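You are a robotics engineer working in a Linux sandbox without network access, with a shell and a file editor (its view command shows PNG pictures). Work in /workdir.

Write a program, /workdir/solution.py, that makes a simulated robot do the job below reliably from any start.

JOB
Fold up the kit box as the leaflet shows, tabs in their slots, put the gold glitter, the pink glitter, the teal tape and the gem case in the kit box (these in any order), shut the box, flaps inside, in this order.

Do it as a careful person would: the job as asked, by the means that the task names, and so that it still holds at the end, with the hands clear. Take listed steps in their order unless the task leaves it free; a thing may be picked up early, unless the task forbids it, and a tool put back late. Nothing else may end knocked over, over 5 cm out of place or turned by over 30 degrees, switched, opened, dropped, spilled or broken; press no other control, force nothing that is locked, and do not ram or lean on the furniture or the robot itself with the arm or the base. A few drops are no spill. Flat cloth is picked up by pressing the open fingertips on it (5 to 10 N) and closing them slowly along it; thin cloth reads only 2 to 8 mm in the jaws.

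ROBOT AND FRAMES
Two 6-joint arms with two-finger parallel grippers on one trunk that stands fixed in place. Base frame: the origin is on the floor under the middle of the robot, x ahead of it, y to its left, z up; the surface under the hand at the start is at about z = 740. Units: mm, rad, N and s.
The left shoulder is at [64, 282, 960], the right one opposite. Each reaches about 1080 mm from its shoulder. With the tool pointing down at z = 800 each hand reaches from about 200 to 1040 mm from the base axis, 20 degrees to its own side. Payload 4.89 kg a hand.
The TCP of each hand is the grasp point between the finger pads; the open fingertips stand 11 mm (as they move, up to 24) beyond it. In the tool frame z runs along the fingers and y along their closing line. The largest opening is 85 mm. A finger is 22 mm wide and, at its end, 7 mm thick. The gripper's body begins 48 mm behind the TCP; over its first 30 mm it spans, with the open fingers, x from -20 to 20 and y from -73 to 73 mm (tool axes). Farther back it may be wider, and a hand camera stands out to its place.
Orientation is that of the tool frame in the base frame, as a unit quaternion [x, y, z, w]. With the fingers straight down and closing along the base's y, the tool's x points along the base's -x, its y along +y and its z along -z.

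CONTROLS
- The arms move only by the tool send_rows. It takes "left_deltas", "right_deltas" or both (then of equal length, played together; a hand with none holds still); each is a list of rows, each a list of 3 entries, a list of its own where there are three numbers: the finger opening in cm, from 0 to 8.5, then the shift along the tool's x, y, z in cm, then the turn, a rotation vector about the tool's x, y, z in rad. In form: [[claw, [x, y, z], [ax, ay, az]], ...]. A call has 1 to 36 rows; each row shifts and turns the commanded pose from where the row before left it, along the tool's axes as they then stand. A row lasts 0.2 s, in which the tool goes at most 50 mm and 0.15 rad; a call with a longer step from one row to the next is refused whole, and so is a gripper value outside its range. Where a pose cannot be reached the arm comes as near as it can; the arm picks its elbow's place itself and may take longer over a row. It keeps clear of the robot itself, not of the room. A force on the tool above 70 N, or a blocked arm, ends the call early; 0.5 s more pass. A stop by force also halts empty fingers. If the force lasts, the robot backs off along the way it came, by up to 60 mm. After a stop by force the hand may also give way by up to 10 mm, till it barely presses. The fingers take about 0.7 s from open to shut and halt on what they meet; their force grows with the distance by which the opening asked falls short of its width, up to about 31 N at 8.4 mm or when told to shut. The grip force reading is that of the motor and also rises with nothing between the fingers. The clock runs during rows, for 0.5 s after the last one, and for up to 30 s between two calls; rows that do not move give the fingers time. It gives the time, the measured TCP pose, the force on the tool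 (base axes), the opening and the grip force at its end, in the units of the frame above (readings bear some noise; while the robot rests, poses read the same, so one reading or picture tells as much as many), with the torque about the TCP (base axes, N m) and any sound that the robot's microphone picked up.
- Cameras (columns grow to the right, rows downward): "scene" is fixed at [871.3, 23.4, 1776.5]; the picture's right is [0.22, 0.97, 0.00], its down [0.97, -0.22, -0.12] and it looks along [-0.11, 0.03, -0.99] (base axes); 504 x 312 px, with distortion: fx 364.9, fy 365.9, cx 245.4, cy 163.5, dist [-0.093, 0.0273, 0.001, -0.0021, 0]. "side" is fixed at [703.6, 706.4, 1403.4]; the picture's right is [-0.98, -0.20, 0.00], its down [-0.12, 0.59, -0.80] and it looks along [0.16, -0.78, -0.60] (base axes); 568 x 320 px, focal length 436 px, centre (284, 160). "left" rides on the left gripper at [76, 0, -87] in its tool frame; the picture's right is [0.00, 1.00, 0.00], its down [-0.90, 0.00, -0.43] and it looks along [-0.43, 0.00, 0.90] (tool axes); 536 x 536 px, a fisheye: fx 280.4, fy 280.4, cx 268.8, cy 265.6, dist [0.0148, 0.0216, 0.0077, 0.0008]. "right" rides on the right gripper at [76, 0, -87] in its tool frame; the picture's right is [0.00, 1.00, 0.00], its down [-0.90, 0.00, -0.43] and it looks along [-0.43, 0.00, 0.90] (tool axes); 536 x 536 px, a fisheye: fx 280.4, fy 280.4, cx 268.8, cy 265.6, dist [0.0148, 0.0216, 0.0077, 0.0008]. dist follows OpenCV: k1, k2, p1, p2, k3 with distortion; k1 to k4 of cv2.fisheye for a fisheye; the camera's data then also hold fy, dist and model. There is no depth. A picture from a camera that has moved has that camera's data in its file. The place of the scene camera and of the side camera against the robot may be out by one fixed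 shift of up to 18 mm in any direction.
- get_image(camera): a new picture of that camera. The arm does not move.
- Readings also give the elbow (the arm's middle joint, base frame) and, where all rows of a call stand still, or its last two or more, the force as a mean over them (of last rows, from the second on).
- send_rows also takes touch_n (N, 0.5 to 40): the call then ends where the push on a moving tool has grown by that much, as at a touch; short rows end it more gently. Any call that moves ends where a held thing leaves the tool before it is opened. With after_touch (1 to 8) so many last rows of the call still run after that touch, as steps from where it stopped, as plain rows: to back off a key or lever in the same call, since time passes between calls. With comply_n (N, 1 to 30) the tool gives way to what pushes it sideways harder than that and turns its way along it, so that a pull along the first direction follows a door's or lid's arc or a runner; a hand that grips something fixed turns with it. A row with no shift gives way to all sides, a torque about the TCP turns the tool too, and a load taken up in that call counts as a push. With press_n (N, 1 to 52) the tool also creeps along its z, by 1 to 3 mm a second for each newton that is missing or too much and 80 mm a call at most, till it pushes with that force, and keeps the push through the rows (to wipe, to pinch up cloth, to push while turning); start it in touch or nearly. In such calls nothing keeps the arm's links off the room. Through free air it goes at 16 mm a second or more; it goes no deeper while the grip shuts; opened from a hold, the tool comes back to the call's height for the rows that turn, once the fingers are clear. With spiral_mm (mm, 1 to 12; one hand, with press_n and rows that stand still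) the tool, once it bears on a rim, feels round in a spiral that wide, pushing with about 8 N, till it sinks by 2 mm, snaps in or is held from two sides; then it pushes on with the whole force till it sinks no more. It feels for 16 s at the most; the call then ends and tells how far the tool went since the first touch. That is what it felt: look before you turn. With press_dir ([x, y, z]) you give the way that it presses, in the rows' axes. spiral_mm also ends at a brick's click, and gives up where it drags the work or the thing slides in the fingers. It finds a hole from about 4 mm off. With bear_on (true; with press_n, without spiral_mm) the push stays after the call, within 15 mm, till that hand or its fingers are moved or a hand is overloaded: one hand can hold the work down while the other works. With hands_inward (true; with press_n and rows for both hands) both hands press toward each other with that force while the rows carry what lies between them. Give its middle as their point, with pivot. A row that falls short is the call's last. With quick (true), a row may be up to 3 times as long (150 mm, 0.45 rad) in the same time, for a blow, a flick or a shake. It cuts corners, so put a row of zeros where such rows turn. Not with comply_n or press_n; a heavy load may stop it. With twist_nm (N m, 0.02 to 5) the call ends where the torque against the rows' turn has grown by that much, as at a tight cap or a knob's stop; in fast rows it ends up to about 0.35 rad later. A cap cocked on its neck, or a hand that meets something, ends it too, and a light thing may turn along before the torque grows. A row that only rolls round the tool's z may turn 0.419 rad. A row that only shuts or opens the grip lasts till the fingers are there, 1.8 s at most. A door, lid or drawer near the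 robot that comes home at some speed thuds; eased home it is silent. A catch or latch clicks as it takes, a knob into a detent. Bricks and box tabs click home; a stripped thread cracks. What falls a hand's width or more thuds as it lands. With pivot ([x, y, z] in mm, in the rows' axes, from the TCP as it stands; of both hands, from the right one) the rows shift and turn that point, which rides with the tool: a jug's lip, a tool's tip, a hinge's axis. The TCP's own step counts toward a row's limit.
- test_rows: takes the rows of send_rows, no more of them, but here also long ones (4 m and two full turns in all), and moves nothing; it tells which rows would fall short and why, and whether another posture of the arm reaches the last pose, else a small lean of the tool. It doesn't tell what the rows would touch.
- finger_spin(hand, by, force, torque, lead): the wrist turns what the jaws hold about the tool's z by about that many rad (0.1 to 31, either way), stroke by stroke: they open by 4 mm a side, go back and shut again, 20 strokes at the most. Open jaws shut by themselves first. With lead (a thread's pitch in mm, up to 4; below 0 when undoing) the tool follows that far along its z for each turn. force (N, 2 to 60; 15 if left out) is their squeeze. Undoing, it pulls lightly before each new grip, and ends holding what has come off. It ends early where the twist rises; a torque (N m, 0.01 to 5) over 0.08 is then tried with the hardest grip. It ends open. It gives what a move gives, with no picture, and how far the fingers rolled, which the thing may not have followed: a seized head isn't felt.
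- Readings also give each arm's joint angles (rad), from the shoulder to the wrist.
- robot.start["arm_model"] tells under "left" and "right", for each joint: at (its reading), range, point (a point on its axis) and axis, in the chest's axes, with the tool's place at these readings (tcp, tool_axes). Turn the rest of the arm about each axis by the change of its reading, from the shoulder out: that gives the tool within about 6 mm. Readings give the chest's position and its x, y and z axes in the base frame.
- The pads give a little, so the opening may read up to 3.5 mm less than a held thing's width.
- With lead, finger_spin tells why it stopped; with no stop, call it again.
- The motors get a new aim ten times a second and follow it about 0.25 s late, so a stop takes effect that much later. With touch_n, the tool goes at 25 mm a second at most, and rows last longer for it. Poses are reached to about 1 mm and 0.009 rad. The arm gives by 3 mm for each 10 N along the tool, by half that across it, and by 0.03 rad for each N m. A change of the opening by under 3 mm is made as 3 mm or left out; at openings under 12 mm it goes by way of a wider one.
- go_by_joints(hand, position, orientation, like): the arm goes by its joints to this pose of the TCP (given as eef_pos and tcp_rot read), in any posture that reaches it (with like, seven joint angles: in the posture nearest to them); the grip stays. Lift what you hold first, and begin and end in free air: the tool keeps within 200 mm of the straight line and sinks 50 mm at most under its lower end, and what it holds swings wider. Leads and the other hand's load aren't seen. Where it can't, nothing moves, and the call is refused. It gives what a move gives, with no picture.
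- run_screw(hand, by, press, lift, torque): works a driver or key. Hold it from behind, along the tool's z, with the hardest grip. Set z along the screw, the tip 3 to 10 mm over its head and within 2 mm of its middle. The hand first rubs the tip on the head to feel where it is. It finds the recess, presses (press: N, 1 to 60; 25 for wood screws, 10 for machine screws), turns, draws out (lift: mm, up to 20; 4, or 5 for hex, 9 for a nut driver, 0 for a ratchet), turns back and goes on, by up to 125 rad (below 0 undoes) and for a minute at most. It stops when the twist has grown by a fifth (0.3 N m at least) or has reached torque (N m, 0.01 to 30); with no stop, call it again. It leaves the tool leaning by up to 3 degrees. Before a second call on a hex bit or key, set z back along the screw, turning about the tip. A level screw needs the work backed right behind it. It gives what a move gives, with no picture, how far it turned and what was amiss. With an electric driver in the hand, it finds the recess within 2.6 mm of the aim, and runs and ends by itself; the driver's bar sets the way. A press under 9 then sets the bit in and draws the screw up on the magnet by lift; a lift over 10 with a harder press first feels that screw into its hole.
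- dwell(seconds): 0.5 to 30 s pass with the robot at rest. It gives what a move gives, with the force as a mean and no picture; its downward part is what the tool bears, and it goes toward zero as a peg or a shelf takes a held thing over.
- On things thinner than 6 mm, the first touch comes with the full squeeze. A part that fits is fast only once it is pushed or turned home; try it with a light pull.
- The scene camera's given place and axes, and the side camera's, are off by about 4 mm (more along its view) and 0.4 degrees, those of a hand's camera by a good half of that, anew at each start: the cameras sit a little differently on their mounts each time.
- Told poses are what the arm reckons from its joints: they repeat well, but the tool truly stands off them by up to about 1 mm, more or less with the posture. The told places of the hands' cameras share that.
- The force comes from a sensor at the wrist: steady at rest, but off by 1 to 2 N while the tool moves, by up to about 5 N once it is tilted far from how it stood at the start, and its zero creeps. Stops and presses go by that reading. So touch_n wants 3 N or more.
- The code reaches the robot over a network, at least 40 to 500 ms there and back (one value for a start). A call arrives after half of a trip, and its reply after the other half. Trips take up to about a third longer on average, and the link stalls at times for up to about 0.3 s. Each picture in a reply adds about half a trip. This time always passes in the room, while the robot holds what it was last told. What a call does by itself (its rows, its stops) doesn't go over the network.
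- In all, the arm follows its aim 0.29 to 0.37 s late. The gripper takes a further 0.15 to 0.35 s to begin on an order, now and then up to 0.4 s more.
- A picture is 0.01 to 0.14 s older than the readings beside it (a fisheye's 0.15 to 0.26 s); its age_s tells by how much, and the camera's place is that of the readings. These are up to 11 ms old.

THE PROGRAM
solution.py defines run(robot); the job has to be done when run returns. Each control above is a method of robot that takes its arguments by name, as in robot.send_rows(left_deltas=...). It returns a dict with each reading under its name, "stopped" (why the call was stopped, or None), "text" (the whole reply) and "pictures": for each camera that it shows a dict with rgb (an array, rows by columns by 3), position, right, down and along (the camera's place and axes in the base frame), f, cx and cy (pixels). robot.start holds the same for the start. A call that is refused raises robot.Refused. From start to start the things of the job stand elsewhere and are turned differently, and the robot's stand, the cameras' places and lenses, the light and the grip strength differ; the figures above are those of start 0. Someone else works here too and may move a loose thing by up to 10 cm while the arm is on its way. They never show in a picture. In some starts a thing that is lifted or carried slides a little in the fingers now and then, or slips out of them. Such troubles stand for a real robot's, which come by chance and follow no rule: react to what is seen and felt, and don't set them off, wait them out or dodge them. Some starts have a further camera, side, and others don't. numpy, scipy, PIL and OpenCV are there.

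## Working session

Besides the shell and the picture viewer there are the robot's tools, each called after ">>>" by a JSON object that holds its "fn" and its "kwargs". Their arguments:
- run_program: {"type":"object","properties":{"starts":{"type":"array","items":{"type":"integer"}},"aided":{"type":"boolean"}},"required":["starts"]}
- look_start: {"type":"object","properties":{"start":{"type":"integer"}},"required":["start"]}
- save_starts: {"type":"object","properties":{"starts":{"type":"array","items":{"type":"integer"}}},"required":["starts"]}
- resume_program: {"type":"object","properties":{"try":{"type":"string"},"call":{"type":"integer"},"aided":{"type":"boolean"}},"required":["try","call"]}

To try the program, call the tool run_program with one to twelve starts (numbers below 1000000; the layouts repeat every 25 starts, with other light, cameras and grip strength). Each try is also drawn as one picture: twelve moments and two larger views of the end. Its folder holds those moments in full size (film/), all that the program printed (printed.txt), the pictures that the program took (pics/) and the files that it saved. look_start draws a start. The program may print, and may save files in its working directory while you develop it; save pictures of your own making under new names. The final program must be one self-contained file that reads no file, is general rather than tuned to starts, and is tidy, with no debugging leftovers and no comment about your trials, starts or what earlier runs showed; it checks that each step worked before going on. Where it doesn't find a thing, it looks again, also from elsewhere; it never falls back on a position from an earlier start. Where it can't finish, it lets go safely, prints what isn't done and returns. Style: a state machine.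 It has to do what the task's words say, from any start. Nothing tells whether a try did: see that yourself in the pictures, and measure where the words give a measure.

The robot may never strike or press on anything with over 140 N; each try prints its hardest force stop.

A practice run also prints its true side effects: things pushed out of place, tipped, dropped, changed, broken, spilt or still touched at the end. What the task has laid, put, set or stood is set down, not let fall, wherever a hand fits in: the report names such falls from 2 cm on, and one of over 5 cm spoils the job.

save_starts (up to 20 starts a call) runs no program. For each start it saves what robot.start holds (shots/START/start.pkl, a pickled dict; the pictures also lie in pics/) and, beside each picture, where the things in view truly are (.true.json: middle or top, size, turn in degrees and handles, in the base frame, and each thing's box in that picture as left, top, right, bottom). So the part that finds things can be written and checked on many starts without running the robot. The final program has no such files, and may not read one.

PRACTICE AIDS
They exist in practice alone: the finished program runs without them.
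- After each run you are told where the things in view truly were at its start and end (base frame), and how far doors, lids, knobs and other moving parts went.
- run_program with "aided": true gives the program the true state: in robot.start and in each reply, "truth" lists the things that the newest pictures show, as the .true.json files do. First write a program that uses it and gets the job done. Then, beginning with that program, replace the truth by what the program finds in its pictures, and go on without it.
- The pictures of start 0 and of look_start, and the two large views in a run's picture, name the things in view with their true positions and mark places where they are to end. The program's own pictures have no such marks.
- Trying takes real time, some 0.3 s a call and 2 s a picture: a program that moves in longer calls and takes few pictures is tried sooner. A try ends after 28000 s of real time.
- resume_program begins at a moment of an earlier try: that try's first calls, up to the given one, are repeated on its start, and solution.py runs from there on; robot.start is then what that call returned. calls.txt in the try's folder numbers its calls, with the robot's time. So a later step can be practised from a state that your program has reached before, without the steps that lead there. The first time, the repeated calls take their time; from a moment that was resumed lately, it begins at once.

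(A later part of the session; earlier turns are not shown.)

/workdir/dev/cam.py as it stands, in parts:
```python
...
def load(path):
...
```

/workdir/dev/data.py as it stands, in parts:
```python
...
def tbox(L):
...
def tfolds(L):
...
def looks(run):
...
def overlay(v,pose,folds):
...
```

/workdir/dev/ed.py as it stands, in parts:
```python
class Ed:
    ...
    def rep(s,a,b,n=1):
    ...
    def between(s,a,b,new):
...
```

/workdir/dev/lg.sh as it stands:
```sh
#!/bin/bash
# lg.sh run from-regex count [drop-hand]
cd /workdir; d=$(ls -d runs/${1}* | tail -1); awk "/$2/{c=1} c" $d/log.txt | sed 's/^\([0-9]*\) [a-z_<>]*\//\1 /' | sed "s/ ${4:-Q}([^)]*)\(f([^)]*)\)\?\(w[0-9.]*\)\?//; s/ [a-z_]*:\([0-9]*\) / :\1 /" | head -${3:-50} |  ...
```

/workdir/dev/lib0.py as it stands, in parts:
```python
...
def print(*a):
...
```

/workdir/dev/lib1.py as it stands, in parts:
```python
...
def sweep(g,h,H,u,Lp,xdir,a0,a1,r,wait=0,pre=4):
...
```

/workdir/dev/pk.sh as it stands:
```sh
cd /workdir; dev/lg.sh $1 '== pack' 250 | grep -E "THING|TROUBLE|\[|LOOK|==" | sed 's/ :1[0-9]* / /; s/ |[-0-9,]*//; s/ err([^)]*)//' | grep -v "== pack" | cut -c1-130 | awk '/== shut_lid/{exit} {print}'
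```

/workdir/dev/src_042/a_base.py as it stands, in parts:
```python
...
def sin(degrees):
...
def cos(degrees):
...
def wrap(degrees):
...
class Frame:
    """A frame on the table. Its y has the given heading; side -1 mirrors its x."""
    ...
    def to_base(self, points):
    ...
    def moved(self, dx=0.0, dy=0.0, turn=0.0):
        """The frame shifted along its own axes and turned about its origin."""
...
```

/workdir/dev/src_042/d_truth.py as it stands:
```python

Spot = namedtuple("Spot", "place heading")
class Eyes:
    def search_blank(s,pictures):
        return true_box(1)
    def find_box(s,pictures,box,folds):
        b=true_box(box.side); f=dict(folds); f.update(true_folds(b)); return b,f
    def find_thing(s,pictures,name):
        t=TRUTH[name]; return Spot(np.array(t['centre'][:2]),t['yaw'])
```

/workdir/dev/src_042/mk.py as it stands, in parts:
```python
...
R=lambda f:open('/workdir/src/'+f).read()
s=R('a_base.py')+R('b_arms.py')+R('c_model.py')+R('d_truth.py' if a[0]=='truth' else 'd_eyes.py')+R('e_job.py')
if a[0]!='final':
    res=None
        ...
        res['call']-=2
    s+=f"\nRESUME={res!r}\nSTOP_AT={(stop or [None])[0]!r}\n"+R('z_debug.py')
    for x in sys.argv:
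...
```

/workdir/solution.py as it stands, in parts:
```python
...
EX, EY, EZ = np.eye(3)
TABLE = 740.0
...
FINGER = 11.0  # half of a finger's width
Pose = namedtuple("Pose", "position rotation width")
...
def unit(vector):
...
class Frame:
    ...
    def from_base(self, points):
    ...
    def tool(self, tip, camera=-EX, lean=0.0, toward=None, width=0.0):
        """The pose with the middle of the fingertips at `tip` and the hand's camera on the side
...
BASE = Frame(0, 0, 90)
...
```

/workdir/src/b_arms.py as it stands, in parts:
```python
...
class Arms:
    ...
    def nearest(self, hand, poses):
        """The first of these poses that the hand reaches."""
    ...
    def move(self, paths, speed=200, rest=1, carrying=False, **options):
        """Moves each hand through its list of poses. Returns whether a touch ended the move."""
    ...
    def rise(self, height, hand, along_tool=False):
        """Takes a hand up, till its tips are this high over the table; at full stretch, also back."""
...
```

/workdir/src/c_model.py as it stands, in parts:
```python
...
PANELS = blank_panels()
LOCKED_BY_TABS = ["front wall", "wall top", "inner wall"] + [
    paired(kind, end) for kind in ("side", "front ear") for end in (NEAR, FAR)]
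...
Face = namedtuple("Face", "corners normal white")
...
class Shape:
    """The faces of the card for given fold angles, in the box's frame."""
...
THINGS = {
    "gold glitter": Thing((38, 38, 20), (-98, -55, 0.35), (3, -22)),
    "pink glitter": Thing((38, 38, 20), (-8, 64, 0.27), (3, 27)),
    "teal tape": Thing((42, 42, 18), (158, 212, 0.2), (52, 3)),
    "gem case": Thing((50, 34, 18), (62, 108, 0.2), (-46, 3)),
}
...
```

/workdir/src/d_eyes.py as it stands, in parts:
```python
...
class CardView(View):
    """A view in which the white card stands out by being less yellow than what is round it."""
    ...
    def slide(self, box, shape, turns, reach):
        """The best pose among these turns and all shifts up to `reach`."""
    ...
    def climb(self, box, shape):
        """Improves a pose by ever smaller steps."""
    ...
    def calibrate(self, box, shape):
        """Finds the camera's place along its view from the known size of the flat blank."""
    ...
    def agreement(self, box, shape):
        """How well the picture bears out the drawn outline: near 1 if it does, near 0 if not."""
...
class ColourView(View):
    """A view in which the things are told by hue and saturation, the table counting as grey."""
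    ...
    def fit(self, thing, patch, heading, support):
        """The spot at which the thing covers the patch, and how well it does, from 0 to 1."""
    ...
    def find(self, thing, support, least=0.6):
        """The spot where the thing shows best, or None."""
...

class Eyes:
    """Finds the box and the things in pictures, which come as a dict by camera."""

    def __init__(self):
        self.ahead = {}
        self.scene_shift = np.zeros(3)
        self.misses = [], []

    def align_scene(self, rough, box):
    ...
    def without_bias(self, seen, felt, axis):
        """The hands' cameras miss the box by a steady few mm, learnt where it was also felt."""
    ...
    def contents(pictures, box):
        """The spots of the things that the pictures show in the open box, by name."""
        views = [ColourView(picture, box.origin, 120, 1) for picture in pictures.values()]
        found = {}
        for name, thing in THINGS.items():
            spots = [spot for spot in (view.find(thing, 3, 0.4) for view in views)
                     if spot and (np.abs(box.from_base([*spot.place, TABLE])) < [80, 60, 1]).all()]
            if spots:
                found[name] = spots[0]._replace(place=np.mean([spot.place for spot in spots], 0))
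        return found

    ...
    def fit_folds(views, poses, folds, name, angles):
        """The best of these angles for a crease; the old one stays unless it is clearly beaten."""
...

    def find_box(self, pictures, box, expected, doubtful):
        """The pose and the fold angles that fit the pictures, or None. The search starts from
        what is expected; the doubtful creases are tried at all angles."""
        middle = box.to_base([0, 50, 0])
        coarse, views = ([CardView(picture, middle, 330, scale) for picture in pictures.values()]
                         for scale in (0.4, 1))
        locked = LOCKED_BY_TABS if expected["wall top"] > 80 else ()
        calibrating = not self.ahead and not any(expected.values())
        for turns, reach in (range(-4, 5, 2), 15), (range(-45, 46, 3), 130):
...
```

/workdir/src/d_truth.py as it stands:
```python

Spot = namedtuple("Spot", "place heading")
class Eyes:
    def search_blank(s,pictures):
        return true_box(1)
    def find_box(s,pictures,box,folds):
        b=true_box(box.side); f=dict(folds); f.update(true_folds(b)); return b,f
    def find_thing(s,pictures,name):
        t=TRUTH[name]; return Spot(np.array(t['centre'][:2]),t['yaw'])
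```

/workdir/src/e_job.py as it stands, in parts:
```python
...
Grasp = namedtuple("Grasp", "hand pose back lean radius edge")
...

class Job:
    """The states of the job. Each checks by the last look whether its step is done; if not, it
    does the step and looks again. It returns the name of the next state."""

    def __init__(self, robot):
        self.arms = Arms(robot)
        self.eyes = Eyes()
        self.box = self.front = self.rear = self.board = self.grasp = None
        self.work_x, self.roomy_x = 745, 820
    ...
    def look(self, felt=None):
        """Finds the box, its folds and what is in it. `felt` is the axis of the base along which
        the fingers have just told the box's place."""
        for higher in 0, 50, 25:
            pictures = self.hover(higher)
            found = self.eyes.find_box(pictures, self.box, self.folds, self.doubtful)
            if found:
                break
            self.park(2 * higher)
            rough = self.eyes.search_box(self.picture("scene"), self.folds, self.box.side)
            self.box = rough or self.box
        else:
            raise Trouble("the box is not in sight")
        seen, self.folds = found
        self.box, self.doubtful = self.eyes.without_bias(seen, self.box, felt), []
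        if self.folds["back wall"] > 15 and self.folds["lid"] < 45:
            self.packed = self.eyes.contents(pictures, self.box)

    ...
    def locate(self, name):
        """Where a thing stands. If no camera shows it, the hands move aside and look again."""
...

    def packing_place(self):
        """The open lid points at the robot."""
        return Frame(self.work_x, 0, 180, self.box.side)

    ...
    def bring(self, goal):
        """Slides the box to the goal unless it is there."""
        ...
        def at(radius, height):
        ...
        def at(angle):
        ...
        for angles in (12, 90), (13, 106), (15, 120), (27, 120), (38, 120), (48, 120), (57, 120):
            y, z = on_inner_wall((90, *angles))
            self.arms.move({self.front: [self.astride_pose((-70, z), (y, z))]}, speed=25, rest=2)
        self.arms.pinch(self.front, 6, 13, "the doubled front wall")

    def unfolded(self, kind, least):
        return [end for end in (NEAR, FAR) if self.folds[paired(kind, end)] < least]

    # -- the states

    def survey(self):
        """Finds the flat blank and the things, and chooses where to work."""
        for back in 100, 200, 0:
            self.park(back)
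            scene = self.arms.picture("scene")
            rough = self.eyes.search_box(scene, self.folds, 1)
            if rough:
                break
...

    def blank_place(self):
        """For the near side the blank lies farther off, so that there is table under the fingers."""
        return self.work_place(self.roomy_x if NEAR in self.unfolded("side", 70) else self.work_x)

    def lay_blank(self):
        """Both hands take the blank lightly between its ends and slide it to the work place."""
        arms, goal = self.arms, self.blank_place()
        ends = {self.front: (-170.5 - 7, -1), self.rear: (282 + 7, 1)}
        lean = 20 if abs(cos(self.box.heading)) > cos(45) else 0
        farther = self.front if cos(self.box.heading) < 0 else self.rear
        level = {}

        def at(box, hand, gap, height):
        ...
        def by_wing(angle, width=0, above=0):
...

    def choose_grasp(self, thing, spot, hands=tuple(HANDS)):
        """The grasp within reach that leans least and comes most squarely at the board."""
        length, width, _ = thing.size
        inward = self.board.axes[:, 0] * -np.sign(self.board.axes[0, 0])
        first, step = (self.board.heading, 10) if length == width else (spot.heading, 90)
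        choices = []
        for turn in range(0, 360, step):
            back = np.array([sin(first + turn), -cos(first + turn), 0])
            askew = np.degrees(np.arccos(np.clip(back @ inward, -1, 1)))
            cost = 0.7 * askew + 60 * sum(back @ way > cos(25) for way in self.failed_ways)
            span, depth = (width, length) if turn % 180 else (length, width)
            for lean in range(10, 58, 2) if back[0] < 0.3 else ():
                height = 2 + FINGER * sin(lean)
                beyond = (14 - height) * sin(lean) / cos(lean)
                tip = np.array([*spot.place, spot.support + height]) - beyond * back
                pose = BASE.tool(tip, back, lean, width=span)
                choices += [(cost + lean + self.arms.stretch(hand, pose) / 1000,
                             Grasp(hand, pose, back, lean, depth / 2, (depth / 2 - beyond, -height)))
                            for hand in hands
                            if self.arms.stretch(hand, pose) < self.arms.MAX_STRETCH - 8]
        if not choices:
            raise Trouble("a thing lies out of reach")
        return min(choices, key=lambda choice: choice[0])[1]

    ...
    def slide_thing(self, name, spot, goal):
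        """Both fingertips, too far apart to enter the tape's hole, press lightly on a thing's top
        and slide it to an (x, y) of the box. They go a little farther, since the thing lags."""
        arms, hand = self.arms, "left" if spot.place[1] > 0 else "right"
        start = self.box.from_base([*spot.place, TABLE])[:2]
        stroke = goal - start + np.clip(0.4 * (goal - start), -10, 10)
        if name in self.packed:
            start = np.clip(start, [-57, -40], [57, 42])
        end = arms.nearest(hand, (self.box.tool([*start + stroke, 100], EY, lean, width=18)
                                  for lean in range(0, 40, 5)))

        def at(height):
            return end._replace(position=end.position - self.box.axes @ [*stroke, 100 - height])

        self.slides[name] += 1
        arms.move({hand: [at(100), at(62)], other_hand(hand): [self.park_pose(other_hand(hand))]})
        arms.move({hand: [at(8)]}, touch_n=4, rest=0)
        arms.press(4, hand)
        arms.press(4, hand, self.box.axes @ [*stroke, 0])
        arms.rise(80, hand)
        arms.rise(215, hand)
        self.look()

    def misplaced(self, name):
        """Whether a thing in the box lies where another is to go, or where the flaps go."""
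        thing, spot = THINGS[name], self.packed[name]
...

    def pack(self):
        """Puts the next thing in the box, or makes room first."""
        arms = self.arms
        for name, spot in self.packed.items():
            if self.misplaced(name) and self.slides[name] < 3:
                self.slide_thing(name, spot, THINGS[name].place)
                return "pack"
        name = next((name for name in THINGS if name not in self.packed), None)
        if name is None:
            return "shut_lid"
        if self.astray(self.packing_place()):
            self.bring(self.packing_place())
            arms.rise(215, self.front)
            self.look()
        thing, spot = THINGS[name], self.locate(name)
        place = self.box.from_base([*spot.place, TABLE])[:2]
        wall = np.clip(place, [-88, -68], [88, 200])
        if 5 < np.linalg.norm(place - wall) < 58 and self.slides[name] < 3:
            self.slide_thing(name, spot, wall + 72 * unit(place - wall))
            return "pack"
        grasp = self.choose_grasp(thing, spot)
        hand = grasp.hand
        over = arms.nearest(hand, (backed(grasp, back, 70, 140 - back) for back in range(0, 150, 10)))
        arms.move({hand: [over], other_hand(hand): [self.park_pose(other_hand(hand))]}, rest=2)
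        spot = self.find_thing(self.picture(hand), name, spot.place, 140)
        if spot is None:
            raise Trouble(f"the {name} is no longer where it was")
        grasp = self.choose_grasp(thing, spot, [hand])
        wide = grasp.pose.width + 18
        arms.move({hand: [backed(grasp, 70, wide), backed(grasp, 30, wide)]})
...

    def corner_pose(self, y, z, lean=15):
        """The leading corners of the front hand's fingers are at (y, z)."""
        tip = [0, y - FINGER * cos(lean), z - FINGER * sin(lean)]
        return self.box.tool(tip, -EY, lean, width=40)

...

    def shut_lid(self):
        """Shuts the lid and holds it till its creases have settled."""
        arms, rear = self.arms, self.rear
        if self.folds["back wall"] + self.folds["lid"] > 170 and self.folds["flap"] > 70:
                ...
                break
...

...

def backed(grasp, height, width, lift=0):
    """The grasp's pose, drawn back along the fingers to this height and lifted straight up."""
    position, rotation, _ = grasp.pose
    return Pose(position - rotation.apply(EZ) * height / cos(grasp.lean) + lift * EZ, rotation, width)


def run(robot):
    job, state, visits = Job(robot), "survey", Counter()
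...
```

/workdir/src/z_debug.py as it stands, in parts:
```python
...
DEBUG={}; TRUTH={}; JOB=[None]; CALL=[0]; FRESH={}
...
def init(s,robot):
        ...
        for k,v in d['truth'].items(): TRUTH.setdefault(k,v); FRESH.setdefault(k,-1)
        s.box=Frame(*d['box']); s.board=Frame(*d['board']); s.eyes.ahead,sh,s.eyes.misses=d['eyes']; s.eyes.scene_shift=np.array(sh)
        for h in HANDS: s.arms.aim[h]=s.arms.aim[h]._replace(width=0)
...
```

```bash
cd /workdir; dev/lg.sh 050 '^355' 75 | sed 's/ :1[0-9]* / /; s/ \(gold\|pink\|teal\|gem \)\[[^]]*\]t[0-9]*//g' | cut -c1-150
```

```text
355 F(-1,-88,108.7)w39.9 |1,-11,0
356 F(-0,-59,77.3)f(1,-2,2)w39.9 |0,-6,0 FL=108
357 L(1,29,60.2)f(1,2,3)w80.8 F(-0,-66,57.8)w39.9 |0,-4,0 FL=103 LID=79 BW=86
358 F(0,-100,67.2)w39.9 |0,-5,0 FL=94
359 L(1,27,53.0)w80.5 |0,-5,0 FL=90 LID=88
360 F(-1,-67,105.8)w39.9 |0,-6,0
361 F(-1,-35,60.1)f(0,0,2)w39.9 |0,-5,0 FL=88 LID=92
362 F(-0,-88,136.3)w39.9 |0,-5,0
363 L(1,27,52.3)w80.1 F(-0,-88,136.3)w39.9 |0,-5,0
364 L(2,37,122.3)w80.1 |0,-5,0
365 L(-8,130,219.5) F(-10,-90,214.8) |0,-5,0
LOOK d(1,-5,0) m0.59 err(0.9,0.0,0.0) BW88/87 LID92/92 FL88/88 gem  gold pink teal
== shut_lid after call 367 t=865
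== end 865.1
```

```bash
cd /workdir; grep LOOK runs/042_start26/log.txt | cut -c1-75; python3 - <<'EOF'
exec(open('/workdir/dev/data.py').read())
Ls=[L for L in looks('runs/042_start26') if 'hover' in L['where']]
ims=[]
for L in Ls[-2:]+Ls[-4:-3]:
    b=tbox(L); v=CardView(load(L['file']),b.to_base([0,50,0]),200,1); im,c=overlay(v,b,tfolds(L)); ims.append(np.vstack([im,c])); print(L['camera'],round(v.agreement(b,Shape(tfolds(L))),2))
cv2.imwrite('v/a.png',np.hstack(ims)[...,::-1])
EOF
```

```text
LOOK d(-5,5,-0) m0.54 err(-0.4,-0.1,0.3)
LOOK d(1,0,0) m0.52 err(-0.3,1.0,0.2)
LOOK d(0,0,-0) m0.54 err(1.1,1.0,0.2) nS86/86
LOOK d(-0,-0,-0) m0.59 err(0.7,1.0,-0.1)
LOOK d(-0,1,0) m0.58 err(-0.5,1.8,0.3) fS86/86
LOOK d(2,-0,-0) m0.58 err(0.1,1.8,0.2) nFE90/87 fFE86/84
LOOK d(3,3,-0) m0.63 err(0.4,1.4,0.1) FW90/90
LOOK d(0,1,0) m0.58 err(0.5,1.7,0.3) nBE88/90 fBE88/90
LOOK d(4,-1,-0) m0.60 err(0.5,0.7,0.0) fW98/96
LOOK d(-1,2,0) m0.57 err(0.4,1.5,0.1) nW96/95
LOOK d(1,0,0) m0.59 err(0.6,1.5,0.2) FL60/60
LOOK d(2,-1,0) m0.50 err(1.5,0.6,0.1) BW40/36 LID4/10
LOOK d(-0,-0,0) m0.50 err(1.5,0.4,0.1) gold
LOOK d(0,1,0) m0.50 err(1.8,1.2,0.2) gold pink
LOOK d(-0,-1,0) m0.50 err(1.7,1.5,0.3) gold pink teal
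LOOK d(0,-0,-0) m0.47 err(1.7,1.2,0.3) gem  gold pink teal
LOOK d(1,6,0) m0.35 err(-0.8,1.7,0.0) BW88/88 LID92/94 FL96/86 gem  gold pi
left 0.5
right 0.3
left 0.37
```

View /workdir/v/a.png

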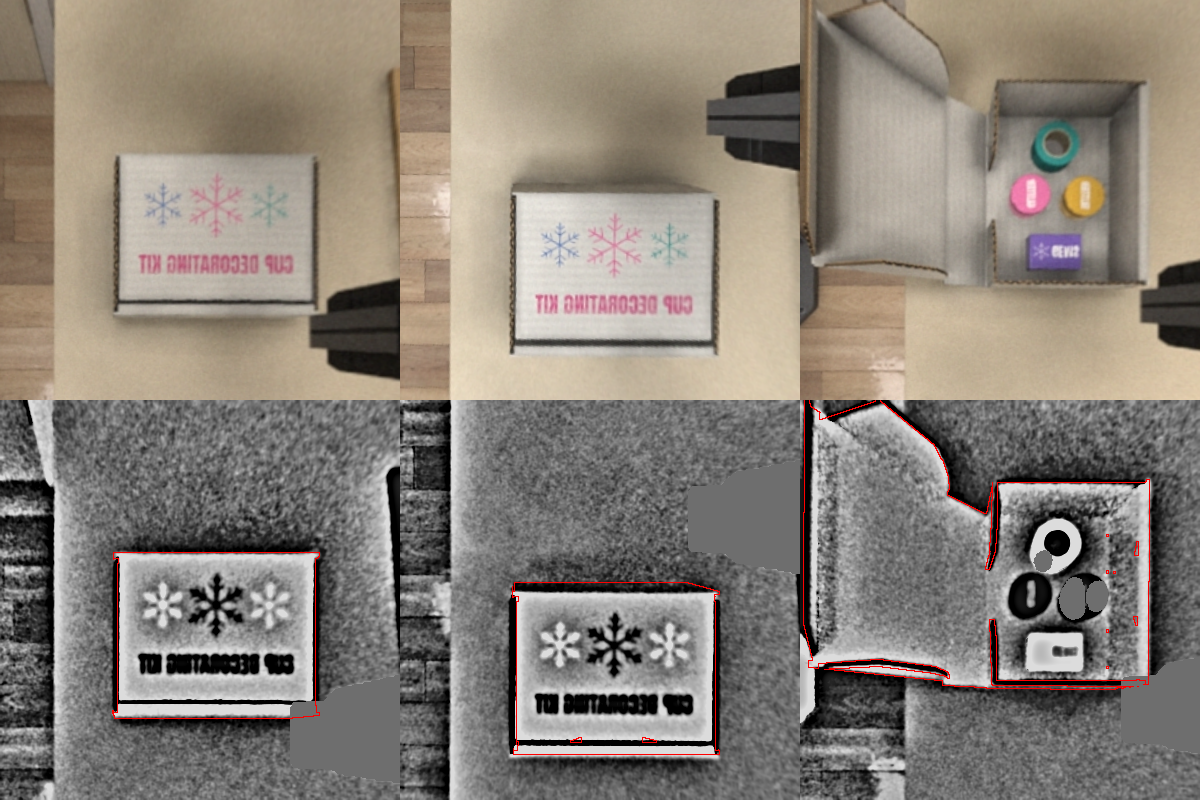

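```bash
cd /workdir/src; cat > /tmp/e8.py <<'EOF'
exec(open('/workdir/dev/ed.py').read())
with Ed('d_eyes.py') as e:
    e.between('    def find_box(',None,'''    def fit_box(self, views, poses, expected, doubtful):
        """Refines the pose in each view, and the fold angles. Views that disagree fit nothing."""
        folds = dict(expected)
        locked = LOCKED_BY_TABS if folds["wall top"] > 80 else ()
        for _ in range(2):
            poses = [view.climb(pose, Shape(folds)) for view, pose in zip(views, poses)]
            for name in doubtful:
                self.fit_folds(views, poses, folds, name, range(-24, 127, 6))
            for name in PANELS:
                if folds[name] and name not in locked:
                    self.fit_folds(views, poses, folds, name, folds[name] + np.arange(-6, 7, 2))
        shape = Shape(folds)
        poses = [view.climb(pose, shape) for view, pose in zip(views, poses)]
        marks = [view.agreement(pose, shape) for view, pose in zip(views, poses)]
        x, y, heading = np.array([(pose.x, pose.y, pose.heading) for pose in poses]).T
        agreed = min(marks) > 0.2 and np.hypot(np.ptp(x), np.ptp(y)) < 14 and np.ptp(heading) < 4
        return Fit(np.mean(marks) * agreed, Frame(x.mean(), y.mean(), heading.mean(), poses[0].side),
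                   folds, [view.ahead for view in views])

    def find_box(self, pictures, box, expected, doubtful):
        """The fit of the box to the pictures, or None. The search starts from what is expected,
        and widens unless that fits well; the doubtful creases are tried at all angles."""
        middle, shape = box.to_base([0, 50, 0]), Shape(expected)
        coarse, views = ([CardView(picture, middle, 330, scale) for picture in pictures.values()]
                         for scale in (0.4, 1))
        fits = []
        for turns, reach in (range(-4, 5, 2), 15), (range(-45, 46, 3), 130):
            poses = [view.slide(box, shape, turns, reach) for view in coarse]
            for view, pose, ahead in zip(views, poses, self.ahead or (0.0, 0.0)):
                view.ahead = ahead
                if not self.ahead and not any(expected.values()):
                    view.calibrate(pose, shape)
            fits.append(self.fit_box(views, poses, expected, doubtful))
            if fits[0].mark > 0.5:
                break
        best = max(fits, key=lambda fit: fit.mark)
        DEBUG['marks']=[best.mark]; DEBUG['all']=[f.mark for f in fits]
        if best.mark < 0.3:
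            return None
        self.ahead = best.ahead
        return best
''')
    e.rep('self.ahead = {}','self.ahead = None')
    e.rep('''class Eyes:''','''Fit = namedtuple("Fit", "mark box folds ahead")


class Eyes:''')
with Ed('e_job.py') as e:
    e.rep('''        seen, self.folds = found
        self.box, self.doubtful = self.eyes.without_bias(seen, self.box, felt), []''','''        self.box = self.eyes.without_bias(found.box, self.box, felt)
        self.folds, self.doubtful = found.folds, []''')
with Ed('z_debug.py') as e:
    e.rep("s.eyes.scene_shift=np.array(sh)","s.eyes.scene_shift=np.array(sh); s.eyes.ahead=list(s.eyes.ahead.values()) if isinstance(s.eyes.ahead,dict) else s.eyes.ahead")
EOF
python3 /tmp/e8.py; cd ..; cat > dev/t_mov.py <<'EOF'
exec(open('/workdir/dev/data.py').read())
rng=np.random.default_rng(int(sys.argv[1])); first=[]; bad=0; n=0; T=[]
for run in sorted(glob.glob('runs/042*'))[int(sys.argv[1])::2]:
    Ls=[L for L in looks(run) if 'hover' in L['where']]; ah=list([json.loads(l) for l in open(run+'/states.jsonl')][-1]['eyes'][0].values())
    for a,b in zip(Ls[::2],Ls[1::2]):
        t=tbox(b); d=rng.choice([25,40,60,90]); ang=rng.choice([0,90,180,270]); prior=t.moved(d*cos(ang),d*sin(ang))
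        E=Eyes(); E.ahead=ah; t0=time.process_time()
        f=E.find_box({'left':load(a['file']),'right':load(b['file'])},prior,b['folds'],[]); n+=1; T.append(time.process_time()-t0)
        first.append(DEBUG['all'][0])
        if f is None or np.hypot(f.box.x-t.x,f.box.y-t.y)>5 or abs(wrap(f.box.heading-t.heading))>2: bad+=1; print(run[-2:],b['call'],d,ang,np.round(DEBUG['all'],2),f and np.round([f.box.x-t.x,f.box.y-t.y,wrap(f.box.heading-t.heading)]))
print(n,'bad',bad,'first-pass marks',np.round(np.percentile(first,[50,75,90,100]),2),'cpu',np.round([np.mean(T),max(T)],1))
EOF
(python3 dev/t_mov.py 0 > /tmp/m0 2>&1 &) ; python3 dev/t_mov.py 1; sleep 15; cat /tmp/m0
```

```text
31 250 90 180 [0.   0.41] [5. 2. 2.]
36 354 90 270 [0.   0.49] [ 0.  7. -0.]
41 312 90 270 [0. 0.] None
43 212 90 180 [0. 0.] None
87 bad 4 first-pass marks [0.52 0.58 0.62 0.66] cpu [1.8 3.3]
87 bad 0 first-pass marks [0.5  0.58 0.61 0.63] cpu [1.9 3.5]
```

```bash
cd /workdir/src; python3 - <<'EOF'
s=open('mk.py').read()
s=s.replace("if a[0]!='final':","if a[0]=='final': s=''.join(l for l in s.splitlines(True) if not l.lstrip().startswith('DEBUG'))\nif a[0]!='final':")
open('mk.py','w').write(s)
EOF
./mk.py final; cd ..; awk 'length>100{print FILENAME":"FNR": "$0}' src/[a-e]_{base,arms,model,eyes,job}.py 2>/dev/null | grep -v DEBUG; python3 -m pyflakes solution.py 2>&1 | head; wc solution.py
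```

```text
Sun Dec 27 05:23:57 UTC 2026
src/b_arms.py:139:         """Takes a hand up, till its tips are this high over the table; at full stretch, also back."""
src/c_model.py:61:     faces = [Face([(*corner, z) for corner in outline], up * EZ, True) for z, up in ((0, -1), (3, 1))]
src/d_eyes.py:116:                 best, best_score = Frame(box.x + dx, box.y + dy, box.heading + turn, box.side), score
src/d_eyes.py:225:         return ColourView(picture, middle, reach, 1.5 if reach < 200 else 0.7).find(THINGS[name], support)
src/d_eyes.py:273:         return Fit(np.mean(marks) * agreed, Frame(x.mean(), y.mean(), heading.mean(), poses[0].side),
src/e_job.py:237:         """The shut fingers stand against the outside of an ear; row is -1 in front, 1 at the back."""
src/e_job.py:270:         arms.move({front: [self.box.tool([0, y - FINGER, z], -EY) for y, z in sweep + [(-52.5, 72)]]},
src/e_job.py:280:         """The outer finger stands the front wall up, then the inner one comes down on the inner wall."""
src/e_job.py:326:         """For the near side the blank lies farther off, so that there is table under the fingers."""
src/e_job.py:356:         arms.move({hand: [at(goal, hand, 8, level[hand] + 1), at(goal, hand, 8, 70)] for hand in ends},
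src/e_job.py:488:             arms.move({rear: [by_wing(a) for a in (10, 20, 30, 40, 30, 20)]}, speed=60, carrying=True)
src/e_job.py:522:                              Grasp(hand, pose, back, lean, depth / 2, (depth / 2 - beyond, -height)))
src/e_job.py:595:         over = arms.nearest(hand, (backed(grasp, back, 70, 140 - back) for back in range(0, 150, 10)))
src/e_job.py:734:     return Pose(position - rotation.apply(EZ) * height / cos(grasp.lean) + lift * EZ, rotation, width)
python3.13: No module named pyflakes
 1425  7849 67325 solution.py
```

```bash
cd /workdir/src; cat > /tmp/e9.py <<'EOF'
exec(open('/workdir/dev/ed.py').read())
with Ed('b_arms.py') as e:
    e.rep('Takes a hand up, till its tips are this high over the table; at full stretch, also back.','Takes the fingertips up to this height over the table; at full stretch, also back.')
with Ed('c_model.py') as e:
    e.rep('''    faces = [Face([(*corner, z) for corner in outline], up * EZ, True) for z, up in ((0, -1), (3, 1))]''','''    faces = [Face([(*corner, z) for corner in outline], normal, True)
             for z, normal in ((0, -EZ), (3, EZ))]''')
with Ed('d_eyes.py') as e:
    e.rep('''                best, best_score = Frame(box.x + dx, box.y + dy, box.heading + turn, box.side), score''','''                best = Frame(box.x + dx, box.y + dy, box.heading + turn, box.side)
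                best_score = score''')
    e.rep('''        return ColourView(picture, middle, reach, 1.5 if reach < 200 else 0.7).find(THINGS[name], support)''','''        view = ColourView(picture, middle, reach, 1.5 if reach < 200 else 0.7)
        return view.find(THINGS[name], support)''')
    e.rep('''        return Fit(np.mean(marks) * agreed, Frame(x.mean(), y.mean(), heading.mean(), poses[0].side),
                   folds, [view.ahead for view in views])''','''        box = Frame(x.mean(), y.mean(), heading.mean(), poses[0].side)
        return Fit(np.mean(marks) * agreed, box, folds, [view.ahead for view in views])''')
    e.rep('''                     if spot and (np.abs(box.from_base([*spot.place, TABLE])) < [80, 60, 1]).all()]''','''                     if spot and in_box(spot, box)]''')
with Ed('c_model.py') as e:
    e.s+='''

def in_box(spot, box):
    x, y, _ = box.from_base([*spot.place, TABLE])
    return abs(x) < 80 and abs(y) < 60
'''
with Ed('e_job.py') as e:
    e.rep('The shut fingers stand against the outside of an ear; row is -1 in front, 1 at the back.','The shut fingers stand against an ear\'s outside; row is -1 in front, 1 at the back.')
    e.rep('''        arms.move({front: [self.box.tool([0, y - FINGER, z], -EY) for y, z in sweep + [(-52.5, 72)]]},
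                  speed=45)''','''        sweep.append((-52.5, 72))
        arms.move({front: [self.box.tool([0, y - FINGER, z], -EY) for y, z in sweep]}, speed=45)''')
    e.rep('The outer finger stands the front wall up, then the inner one comes down on the inner wall.','The outer finger stands the front wall up; the other comes down on the inner wall.')
    e.rep('For the near side the blank lies farther off, so that there is table under the fingers.','For the near side the blank lies farther off, to have table under the fingers.')
    e.rep('''        arms.move({hand: [at(goal, hand, 8, level[hand] + 1), at(goal, hand, 8, 70)] for hand in ends},
                  speed=100)''','''        arms.move({hand: [at(goal, hand, 8, level[hand] + 1), at(goal, hand, 8, 70)]
                   for hand in ends}, speed=100)''')
    e.rep('''            arms.move({rear: [by_wing(a) for a in (10, 20, 30, 40, 30, 20)]}, speed=60, carrying=True)''','''            arms.move({rear: [by_wing(a) for a in (10, 20, 30, 40, 30, 20)]},
                      speed=60, carrying=True)''')
    e.rep('''                pose = BASE.tool(tip, back, lean, width=span)
''','''                pose = BASE.tool(tip, back, lean, width=span)
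                edge = (depth / 2 - beyond, -height)
''')
    e.rep('''Grasp(hand, pose, back, lean, depth / 2, (depth / 2 - beyond, -height)))''','''Grasp(hand, pose, back, lean, depth / 2, edge))''')
    e.rep('''        over = arms.nearest(hand, (backed(grasp, back, 70, 140 - back) for back in range(0, 150, 10)))''','''        over = arms.nearest(hand, (backed(grasp, up, 70, 140 - up) for up in range(0, 150, 10)))''')
    e.rep('''    position, rotation, _ = grasp.pose
    return Pose(position - rotation.apply(EZ) * height / cos(grasp.lean) + lift * EZ, rotation, width)''','''    position, rotation, _ = grasp.pose
    shift = lift * EZ - rotation.apply(EZ) * height / cos(grasp.lean)
    return Pose(position + shift, rotation, width)''')
    # pack: a state that decides, and a method that fetches
    e.rep('''        thing, spot = THINGS[name], self.locate(name)
        place = self.box.from_base([*spot.place, TABLE])[:2]
        wall = np.clip(place, [-88, -68], [88, 200])
        if 5 < np.linalg.norm(place - wall) < 58 and self.slides[name] < 3:
            self.slide_thing(name, spot, wall + 72 * unit(place - wall))
            return "pack"
        grasp = self.choose_grasp(thing, spot)
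''','''        spot = self.locate(name)
        place = self.box.from_base([*spot.place, TABLE])[:2]
        wall = np.clip(place, [-88, -68], [88, 200])
        if in_box(spot, self.box):
            self.packed[name] = spot
        elif 5 < np.linalg.norm(place - wall) < 58 and self.slides[name] < 3:
            self.slide_thing(name, spot, wall + 72 * unit(place - wall))
        else:
            self.put_in(name, spot)
        return "pack"

    def put_in(self, name, spot):
        """Looks at a thing from close by, picks it up and sets it down at its place in the box."""
        arms, thing = self.arms, THINGS[name]
        grasp = self.choose_grasp(thing, spot)
''')
    e.rep('''        arms.rise(215, hand)
        self.look()
        return "pack"

    def corner_pose''','''        arms.rise(215, hand)
        self.look()

    def corner_pose''')
    # gather the helpers ahead of the states
    def cut(a,b):
        i=e.s.index(a); j=e.s.index(b,i); t=e.s[i:j]; e.s=e.s[:i]+e.s[j:]; return t
    packing=cut('    def choose_grasp(','    def pack(self):')+cut('    def put_in(','    def corner_pose(')
    shutting=cut('    def corner_pose(','    def shut_lid(')
    blank=cut('    def blank_place(','    def lay_blank(')
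    backed=cut('def backed(','def run(robot)')
    e.rep('    def packing_place(',blank+'    def packing_place(')
    e.rep('    # -- the states\n','    # -- packing\n\n'+packing+'    # -- shutting\n\n'+shutting+'    # -- the states\n')
    e.rep('class Job:',backed+'class Job:')
    e.rep('''        """Puts the next thing in the box, or makes room first."""
        arms = self.arms
''','''        """Puts the next thing in the box. One that lies badly, in the box or too close beside it
        for the fingers, is first slid to a better place."""
''')
    e.rep('''            self.bring(self.packing_place())
            arms.rise(215, self.front)
            self.look()
        spot''','''            self.bring(self.packing_place())
            self.arms.rise(215, self.front)
            self.look()
        spot''')
EOF
python3 /tmp/e9.py; ./mk.py final; awk 'length>100{print FNR": "$0}' ../solution.py; ./mk.py eyes
```

```text
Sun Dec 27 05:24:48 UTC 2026
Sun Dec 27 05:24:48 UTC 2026
```

>>> {"fn": "run_program", "kwargs": {"starts": [50,54,57,58,62,65,46,47,48,49,53,63], "aided": true}}

```text
start 50: the program ran to its end; ended at 870 s after 365 calls; force stops 0; side effects: none; picture: runs/051_start50/film.png
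truly, at the start (base frame, mm): kit box middle [772.0, -138.0, 741.0], turned -3.0 degrees; gold glitter middle [981.0, 127.0, 758.0], turned -88.0 degrees; kit box inside top [772.0, -136.0, 743.0], turned -3.0 degrees; pink glitter middle [986.0, -23.0, 758.0], turned -88.0 degrees; teal tape middle [983.0, 52.0, 757.0], turned -88.0 degrees; gem case middle [988.0, -103.0, 757.0], turned -88.0 degrees; kit box left front ear middle [656.0, -225.0, 741.0], turned to -0.0 degrees (shut 90.0, open 0.0); kit box inner wall middle [764.0, -286.0, 741.0], turned to -0.0 degrees (shut 90.0, open 0.0); kit box wall top middle [766.0, -258.0, 741.0], turned to -0.0 degrees (shut 90.0, open 0.0); kit box front wall middle [767.0, -230.0, 741.0], turned to -0.0 degrees (shut 90.0, open 0.0); kit box left side middle [660.0, -132.0, 741.0], turned to -0.0 degrees (shut 90.0, open 0.0); kit box right front ear middle [879.0, -236.0, 741.0], turned to -0.0 degrees (shut 90.0, open 0.0); kit box left back ear middle [665.0, -41.0, 741.0], turned to 0.0 degrees (shut 90.0, open 0.0); kit box back wall middle [777.0, -46.0, 741.0], turned to -0.0 degrees (shut 90.0, open 0.0); kit box right side middle [883.0, -144.0, 741.0], turned to -0.0 degrees (shut 90.0, open 0.0); kit box lid flap middle [785.0, 122.0, 741.0], turned to 0.0 degrees (shut 90.0, open 0.0)
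truly, at the end (base frame, mm): kit box middle [747.0, -109.0, 741.0], turned 0.0 degrees; gold glitter middle [750.0, -133.0, 753.0], turned -180.0 degrees; kit box inside top [747.0, -108.0, 743.0], turned 0.0 degrees; pink glitter middle [748.0, -80.0, 753.0], turned -180.0 degrees; teal tape middle [799.0, -108.0, 752.0], turned 90.0 degrees; gem case middle [698.0, -109.0, 752.0], turned -91.0 degrees; kit box wall top middle [747.0, -173.0, 791.0], turned to 92.5 degrees (shut 90.0, open 0.0); kit box lid middle [747.0, -102.0, 791.0], turned to 92.5 degrees (shut 90.0, open 0.0); kit box lid flap middle [747.0, -164.0, 771.0], turned to 87.1 degrees (shut 90.0, open 0.0); kit box front wall middle [747.0, -176.0, 767.0], turned to 89.4 degrees (shut 90.0, open 0.0); kit box inner wall middle [747.0, -169.0, 767.0], turned to 86.7 degrees (shut 90.0, open 0.0); kit box left front ear middle [690.0, -173.0, 767.0], turned to 89.6 degrees (shut 90.0, open 0.0); kit box back wall middle [747.0, -42.0, 767.0], turned to 87.5 degrees (shut 90.0, open 0.0); kit box right front ear middle [804.0, -173.0, 767.0], turned to 89.6 degrees (shut 90.0, open 0.0); kit box left back ear middle [688.0, -46.0, 767.0], turned to 89.4 degrees (shut 90.0, open 0.0); kit box right back ear middle [805.0, -46.0, 767.0], turned to 89.4 degrees (shut 90.0, open 0.0)
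truly, parts that move: kit box left front ear turns from 90 (shut) to 0 (open) degrees: -0 at the start, -24.3 to 147.4 on the way, 89.6 at the end; kit box inner wall turns from 90 (shut) to 0 (open) degrees: -0 at the start, -0 to 130.9 on the way, 86.7 at the end; kit box wall top turns from 90 (shut) to 0 (open) degrees: -0 at the start, -0 to 95.1 on the way, 92.5 at the end; kit box front wall turns from 90 (shut) to 0 (open) degrees: -0 at the start, -0.1 to 90.6 on the way, 89.4 at the end; kit box left side turns from 90 (shut) to 0 (open) degrees: -0 at the start, -0 to 144.8 on the way, 89.7 at the end; kit box right front ear turns from 90 (shut) to 0 (open) degrees: -0 at the start, -23.8 to 145.7 on the way, 89.6 at the end; kit box left back ear turns from 90 (shut) to 0 (open) degrees: 0 at the start, -24.3 to 152 on the way, 89.4 at the end; kit box back wall turns from 90 (shut) to 0 (open) degrees: -0 at the start, -1.2 to 90.5 on the way, 87.5 at the end
fold_front_wall: the doubled front wall is not between the fingers
The box is folded, packed and shut.

start 54: the program ran to its end; ended at 788 s after 346 calls; force stops 0; side effects: none; picture: runs/051_start54/film.png
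truly, at the start (base frame, mm): kit box middle [799.0, -6.0, 741.0], turned 9.0 degrees; gold glitter middle [1020.0, 170.0, 758.0], turned -90.0 degrees; kit box inside top [799.0, -4.0, 743.0], turned 9.0 degrees; pink glitter middle [1020.0, 20.0, 758.0], turned -90.0 degrees; teal tape middle [1020.0, 95.0, 757.0], turned -90.0 degrees; gem case middle [1020.0, -60.0, 757.0], turned -90.0 degrees; kit box lid flap middle [760.0, 252.0, 741.0], turned to 0.0 degrees (shut 90.0, open 0.0); kit box lid middle [772.0, 171.0, 741.0], turned to -0.0 degrees (shut 90.0, open 0.0); kit box left lid wing middle [672.0, 158.0, 741.0], turned to 0.0 degrees (shut 90.0, open 0.0); kit box left front ear middle [703.0, -114.0, 741.0], turned to -0.0 degrees (shut 90.0, open 0.0); kit box right lid wing middle [871.0, 189.0, 741.0], turned to 0.0 degrees (shut 90.0, open 0.0); kit box left side middle [689.0, -22.0, 741.0], turned to -0.0 degrees (shut 90.0, open 0.0); kit box back wall middle [785.0, 85.0, 741.0], turned to -0.0 degrees (shut 90.0, open 0.0); kit box left back ear middle [675.0, 68.0, 741.0], turned to 0.0 degrees (shut 90.0, open 0.0); kit box wall top middle [817.0, -124.0, 741.0], turned to -0.0 degrees (shut 90.0, open 0.0); kit box inner wall middle [821.0, -152.0, 741.0], turned to -0.0 degrees (shut 90.0, open 0.0)
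truly, at the end (base frame, mm): kit box middle [748.0, -108.0, 741.0], turned 0.0 degrees; gold glitter middle [751.0, -137.0, 753.0], turned -180.0 degrees; kit box inside top [748.0, -106.0, 743.0], turned 0.0 degrees; pink glitter middle [751.0, -86.0, 753.0], turned -180.0 degrees; teal tape middle [798.0, -108.0, 752.0], turned 91.0 degrees; gem case middle [703.0, -107.0, 752.0], turned -91.0 degrees; kit box wall top middle [748.0, -172.0, 791.0], turned to 92.5 degrees (shut 90.0, open 0.0); kit box lid middle [748.0, -101.0, 791.0], turned to 92.8 degrees (shut 90.0, open 0.0); kit box lid flap middle [748.0, -163.0, 770.0], turned to 86.9 degrees (shut 90.0, open 0.0); kit box front wall middle [748.0, -175.0, 767.0], turned to 89.4 degrees (shut 90.0, open 0.0); kit box inner wall middle [748.0, -168.0, 767.0], turned to 86.7 degrees (shut 90.0, open 0.0); kit box left front ear middle [691.0, -172.0, 767.0], turned to 89.6 degrees (shut 90.0, open 0.0); kit box back wall middle [748.0, -40.0, 767.0], turned to 87.5 degrees (shut 90.0, open 0.0); kit box right front ear middle [806.0, -172.0, 767.0], turned to 89.6 degrees (shut 90.0, open 0.0); kit box left back ear middle [690.0, -45.0, 767.0], turned to 89.4 degrees (shut 90.0, open 0.0); kit box right back ear middle [807.0, -45.0, 767.0], turned to 89.4 degrees (shut 90.0, open 0.0)
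truly, parts that move: kit box lid flap turns from 90 (shut) to 0 (open) degrees: 0 at the start, 0 to 113.8 on the way, 86.9 at the end; kit box lid turns from 90 (shut) to 0 (open) degrees: -0 at the start, -0.9 to 92.8 on the way, 92.8 at the end; kit box left lid wing turns from 90 (shut) to 0 (open) degrees: 0 at the start, 0 to 158.1 on the way, 89.8 at the end; kit box left front ear turns from 90 (shut) to 0 (open) degrees: -0 at the start, -27.9 to 147.4 on the way, 89.6 at the end; kit box right lid wing turns from 90 (shut) to 0 (open) degrees: 0 at the start, 0 to 159.5 on the way, 94.9 at the end; kit box left side turns from 90 (shut) to 0 (open) degrees: -0 at the start, -0 to 146.4 on the way, 89.8 at the end; kit box back wall turns from 90 (shut) to 0 (open) degrees: -0 at the start, -1.1 to 90.5 on the way, 87.5 at the end; kit box left back ear turns from 90 (shut) to 0 (open) degrees: 0 at the start, -27.9 to 151.5 on the way, 89.4 at the end
The box is folded, packed and shut.

start 57: the program ran to its end; ended at 824 s after 343 calls; force stops 0; side effects: none; picture: runs/051_start57/film.png
truly, at the start (base frame, mm): kit box middle [809.0, -320.0, 741.0], turned 71.0 degrees; gold glitter middle [797.0, -8.0, 758.0], turned -40.0 degrees; kit box inside top [807.0, -319.0, 743.0], turned 71.0 degrees; pink glitter middle [912.0, -105.0, 758.0], turned -40.0 degrees; teal tape middle [855.0, -56.0, 757.0], turned -40.0 degrees; gem case middle [973.0, -156.0, 757.0], turned -40.0 degrees; kit box left lid wing middle [605.0, -356.0, 741.0], turned to 0.0 degrees (shut 90.0, open 0.0); leaflet middle [936.0, 120.0, 873.0], turned -44.0 degrees; kit box right lid wing middle [670.0, -166.0, 741.0], turned to 0.0 degrees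 (shut 90.0, open 0.0); kit box left back ear middle [686.0, -396.0, 741.0], turned to 0.0 degrees (shut 90.0, open 0.0); kit box lid flap middle [563.0, -235.0, 741.0], turned to 0.0 degrees (shut 90.0, open 0.0); kit box lid middle [640.0, -262.0, 741.0], turned to -0.0 degrees (shut 90.0, open 0.0); kit box right back ear middle [759.0, -185.0, 741.0], turned to 0.0 degrees (shut 90.0, open 0.0); goods board middle [885.0, -82.0, 744.0], turned -40.0 degrees; kit box back wall middle [722.0, -290.0, 741.0], turned to -0.0 degrees (shut 90.0, open 0.0); kit box left side middle [772.0, -425.0, 741.0], turned to 0.0 degrees (shut 90.0, open 0.0)
truly, at the end (base frame, mm): kit box middle [590.0, -109.0, 741.0], turned 0.0 degrees; gold glitter middle [593.0, -137.0, 753.0], turned 178.0 degrees; kit box inside top [590.0, -108.0, 743.0], turned 0.0 degrees; pink glitter middle [594.0, -87.0, 753.0], turned 178.0 degrees; teal tape middle [644.0, -107.0, 752.0], turned -92.0 degrees; gem case middle [548.0, -107.0, 752.0], turned -90.0 degrees; kit box wall top middle [590.0, -173.0, 791.0], turned to 92.5 degrees (shut 90.0, open 0.0); kit box lid middle [590.0, -102.0, 792.0], turned to 91.9 degrees (shut 90.0, open 0.0); kit box lid flap middle [590.0, -165.0, 772.0], turned to 87.6 degrees (shut 90.0, open 0.0); kit box front wall middle [590.0, -176.0, 767.0], turned to 89.4 degrees (shut 90.0, open 0.0); kit box inner wall middle [590.0, -169.0, 767.0], turned to 86.7 degrees (shut 90.0, open 0.0); kit box left front ear middle [533.0, -173.0, 767.0], turned to 89.6 degrees (shut 90.0, open 0.0); kit box back wall middle [590.0, -42.0, 767.0], turned to 87.4 degrees (shut 90.0, open 0.0); kit box right front ear middle [647.0, -173.0, 767.0], turned to 89.6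 degrees (shut 90.0, open 0.0); kit box left back ear middle [531.0, -46.0, 767.0], turned to 89.4 degrees (shut 90.0, open 0.0); kit box right back ear middle [648.0, -46.0, 767.0], turned to 89.4 degrees (shut 90.0, open 0.0)
truly, parts that move: kit box left lid wing turns from 90 (shut) to 0 (open) degrees: 0 at the start, 0 to 157.6 on the way, 90.4 at the end; kit box right lid wing turns from 90 (shut) to 0 (open) degrees: 0 at the start, 0 to 158.5 on the way, 94.1 at the end; kit box left back ear turns from 90 (shut) to 0 (open) degrees: 0 at the start, -27.1 to 152.6 on the way, 89.4 at the end; kit box lid flap turns from 90 (shut) to 0 (open) degrees: 0 at the start, 0 to 113.9 on the way, 87.6 at the end; kit box lid turns from 90 (shut) to 0 (open) degrees: -0 at the start, -1 to 92 on the way, 91.9 at the end; kit box right back ear turns from 90 (shut) to 0 (open) degrees: 0 at the start, -24.8 to 152.8 on the way, 89.4 at the end; kit box back wall turns from 90 (shut) to 0 (open) degrees: -0 at the start, -1.4 to 90.5 on the way, 87.4 at the end; kit box left side turns from 90 (shut) to 0 (open) degrees: 0 at the start, 0 to 145.9 on the way, 89.8 at the end
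The box is folded, packed and shut.

start 58: the program ran to its end; ended at 822 s after 343 calls; force stops 0; side effects: none; picture: runs/051_start58/film.png
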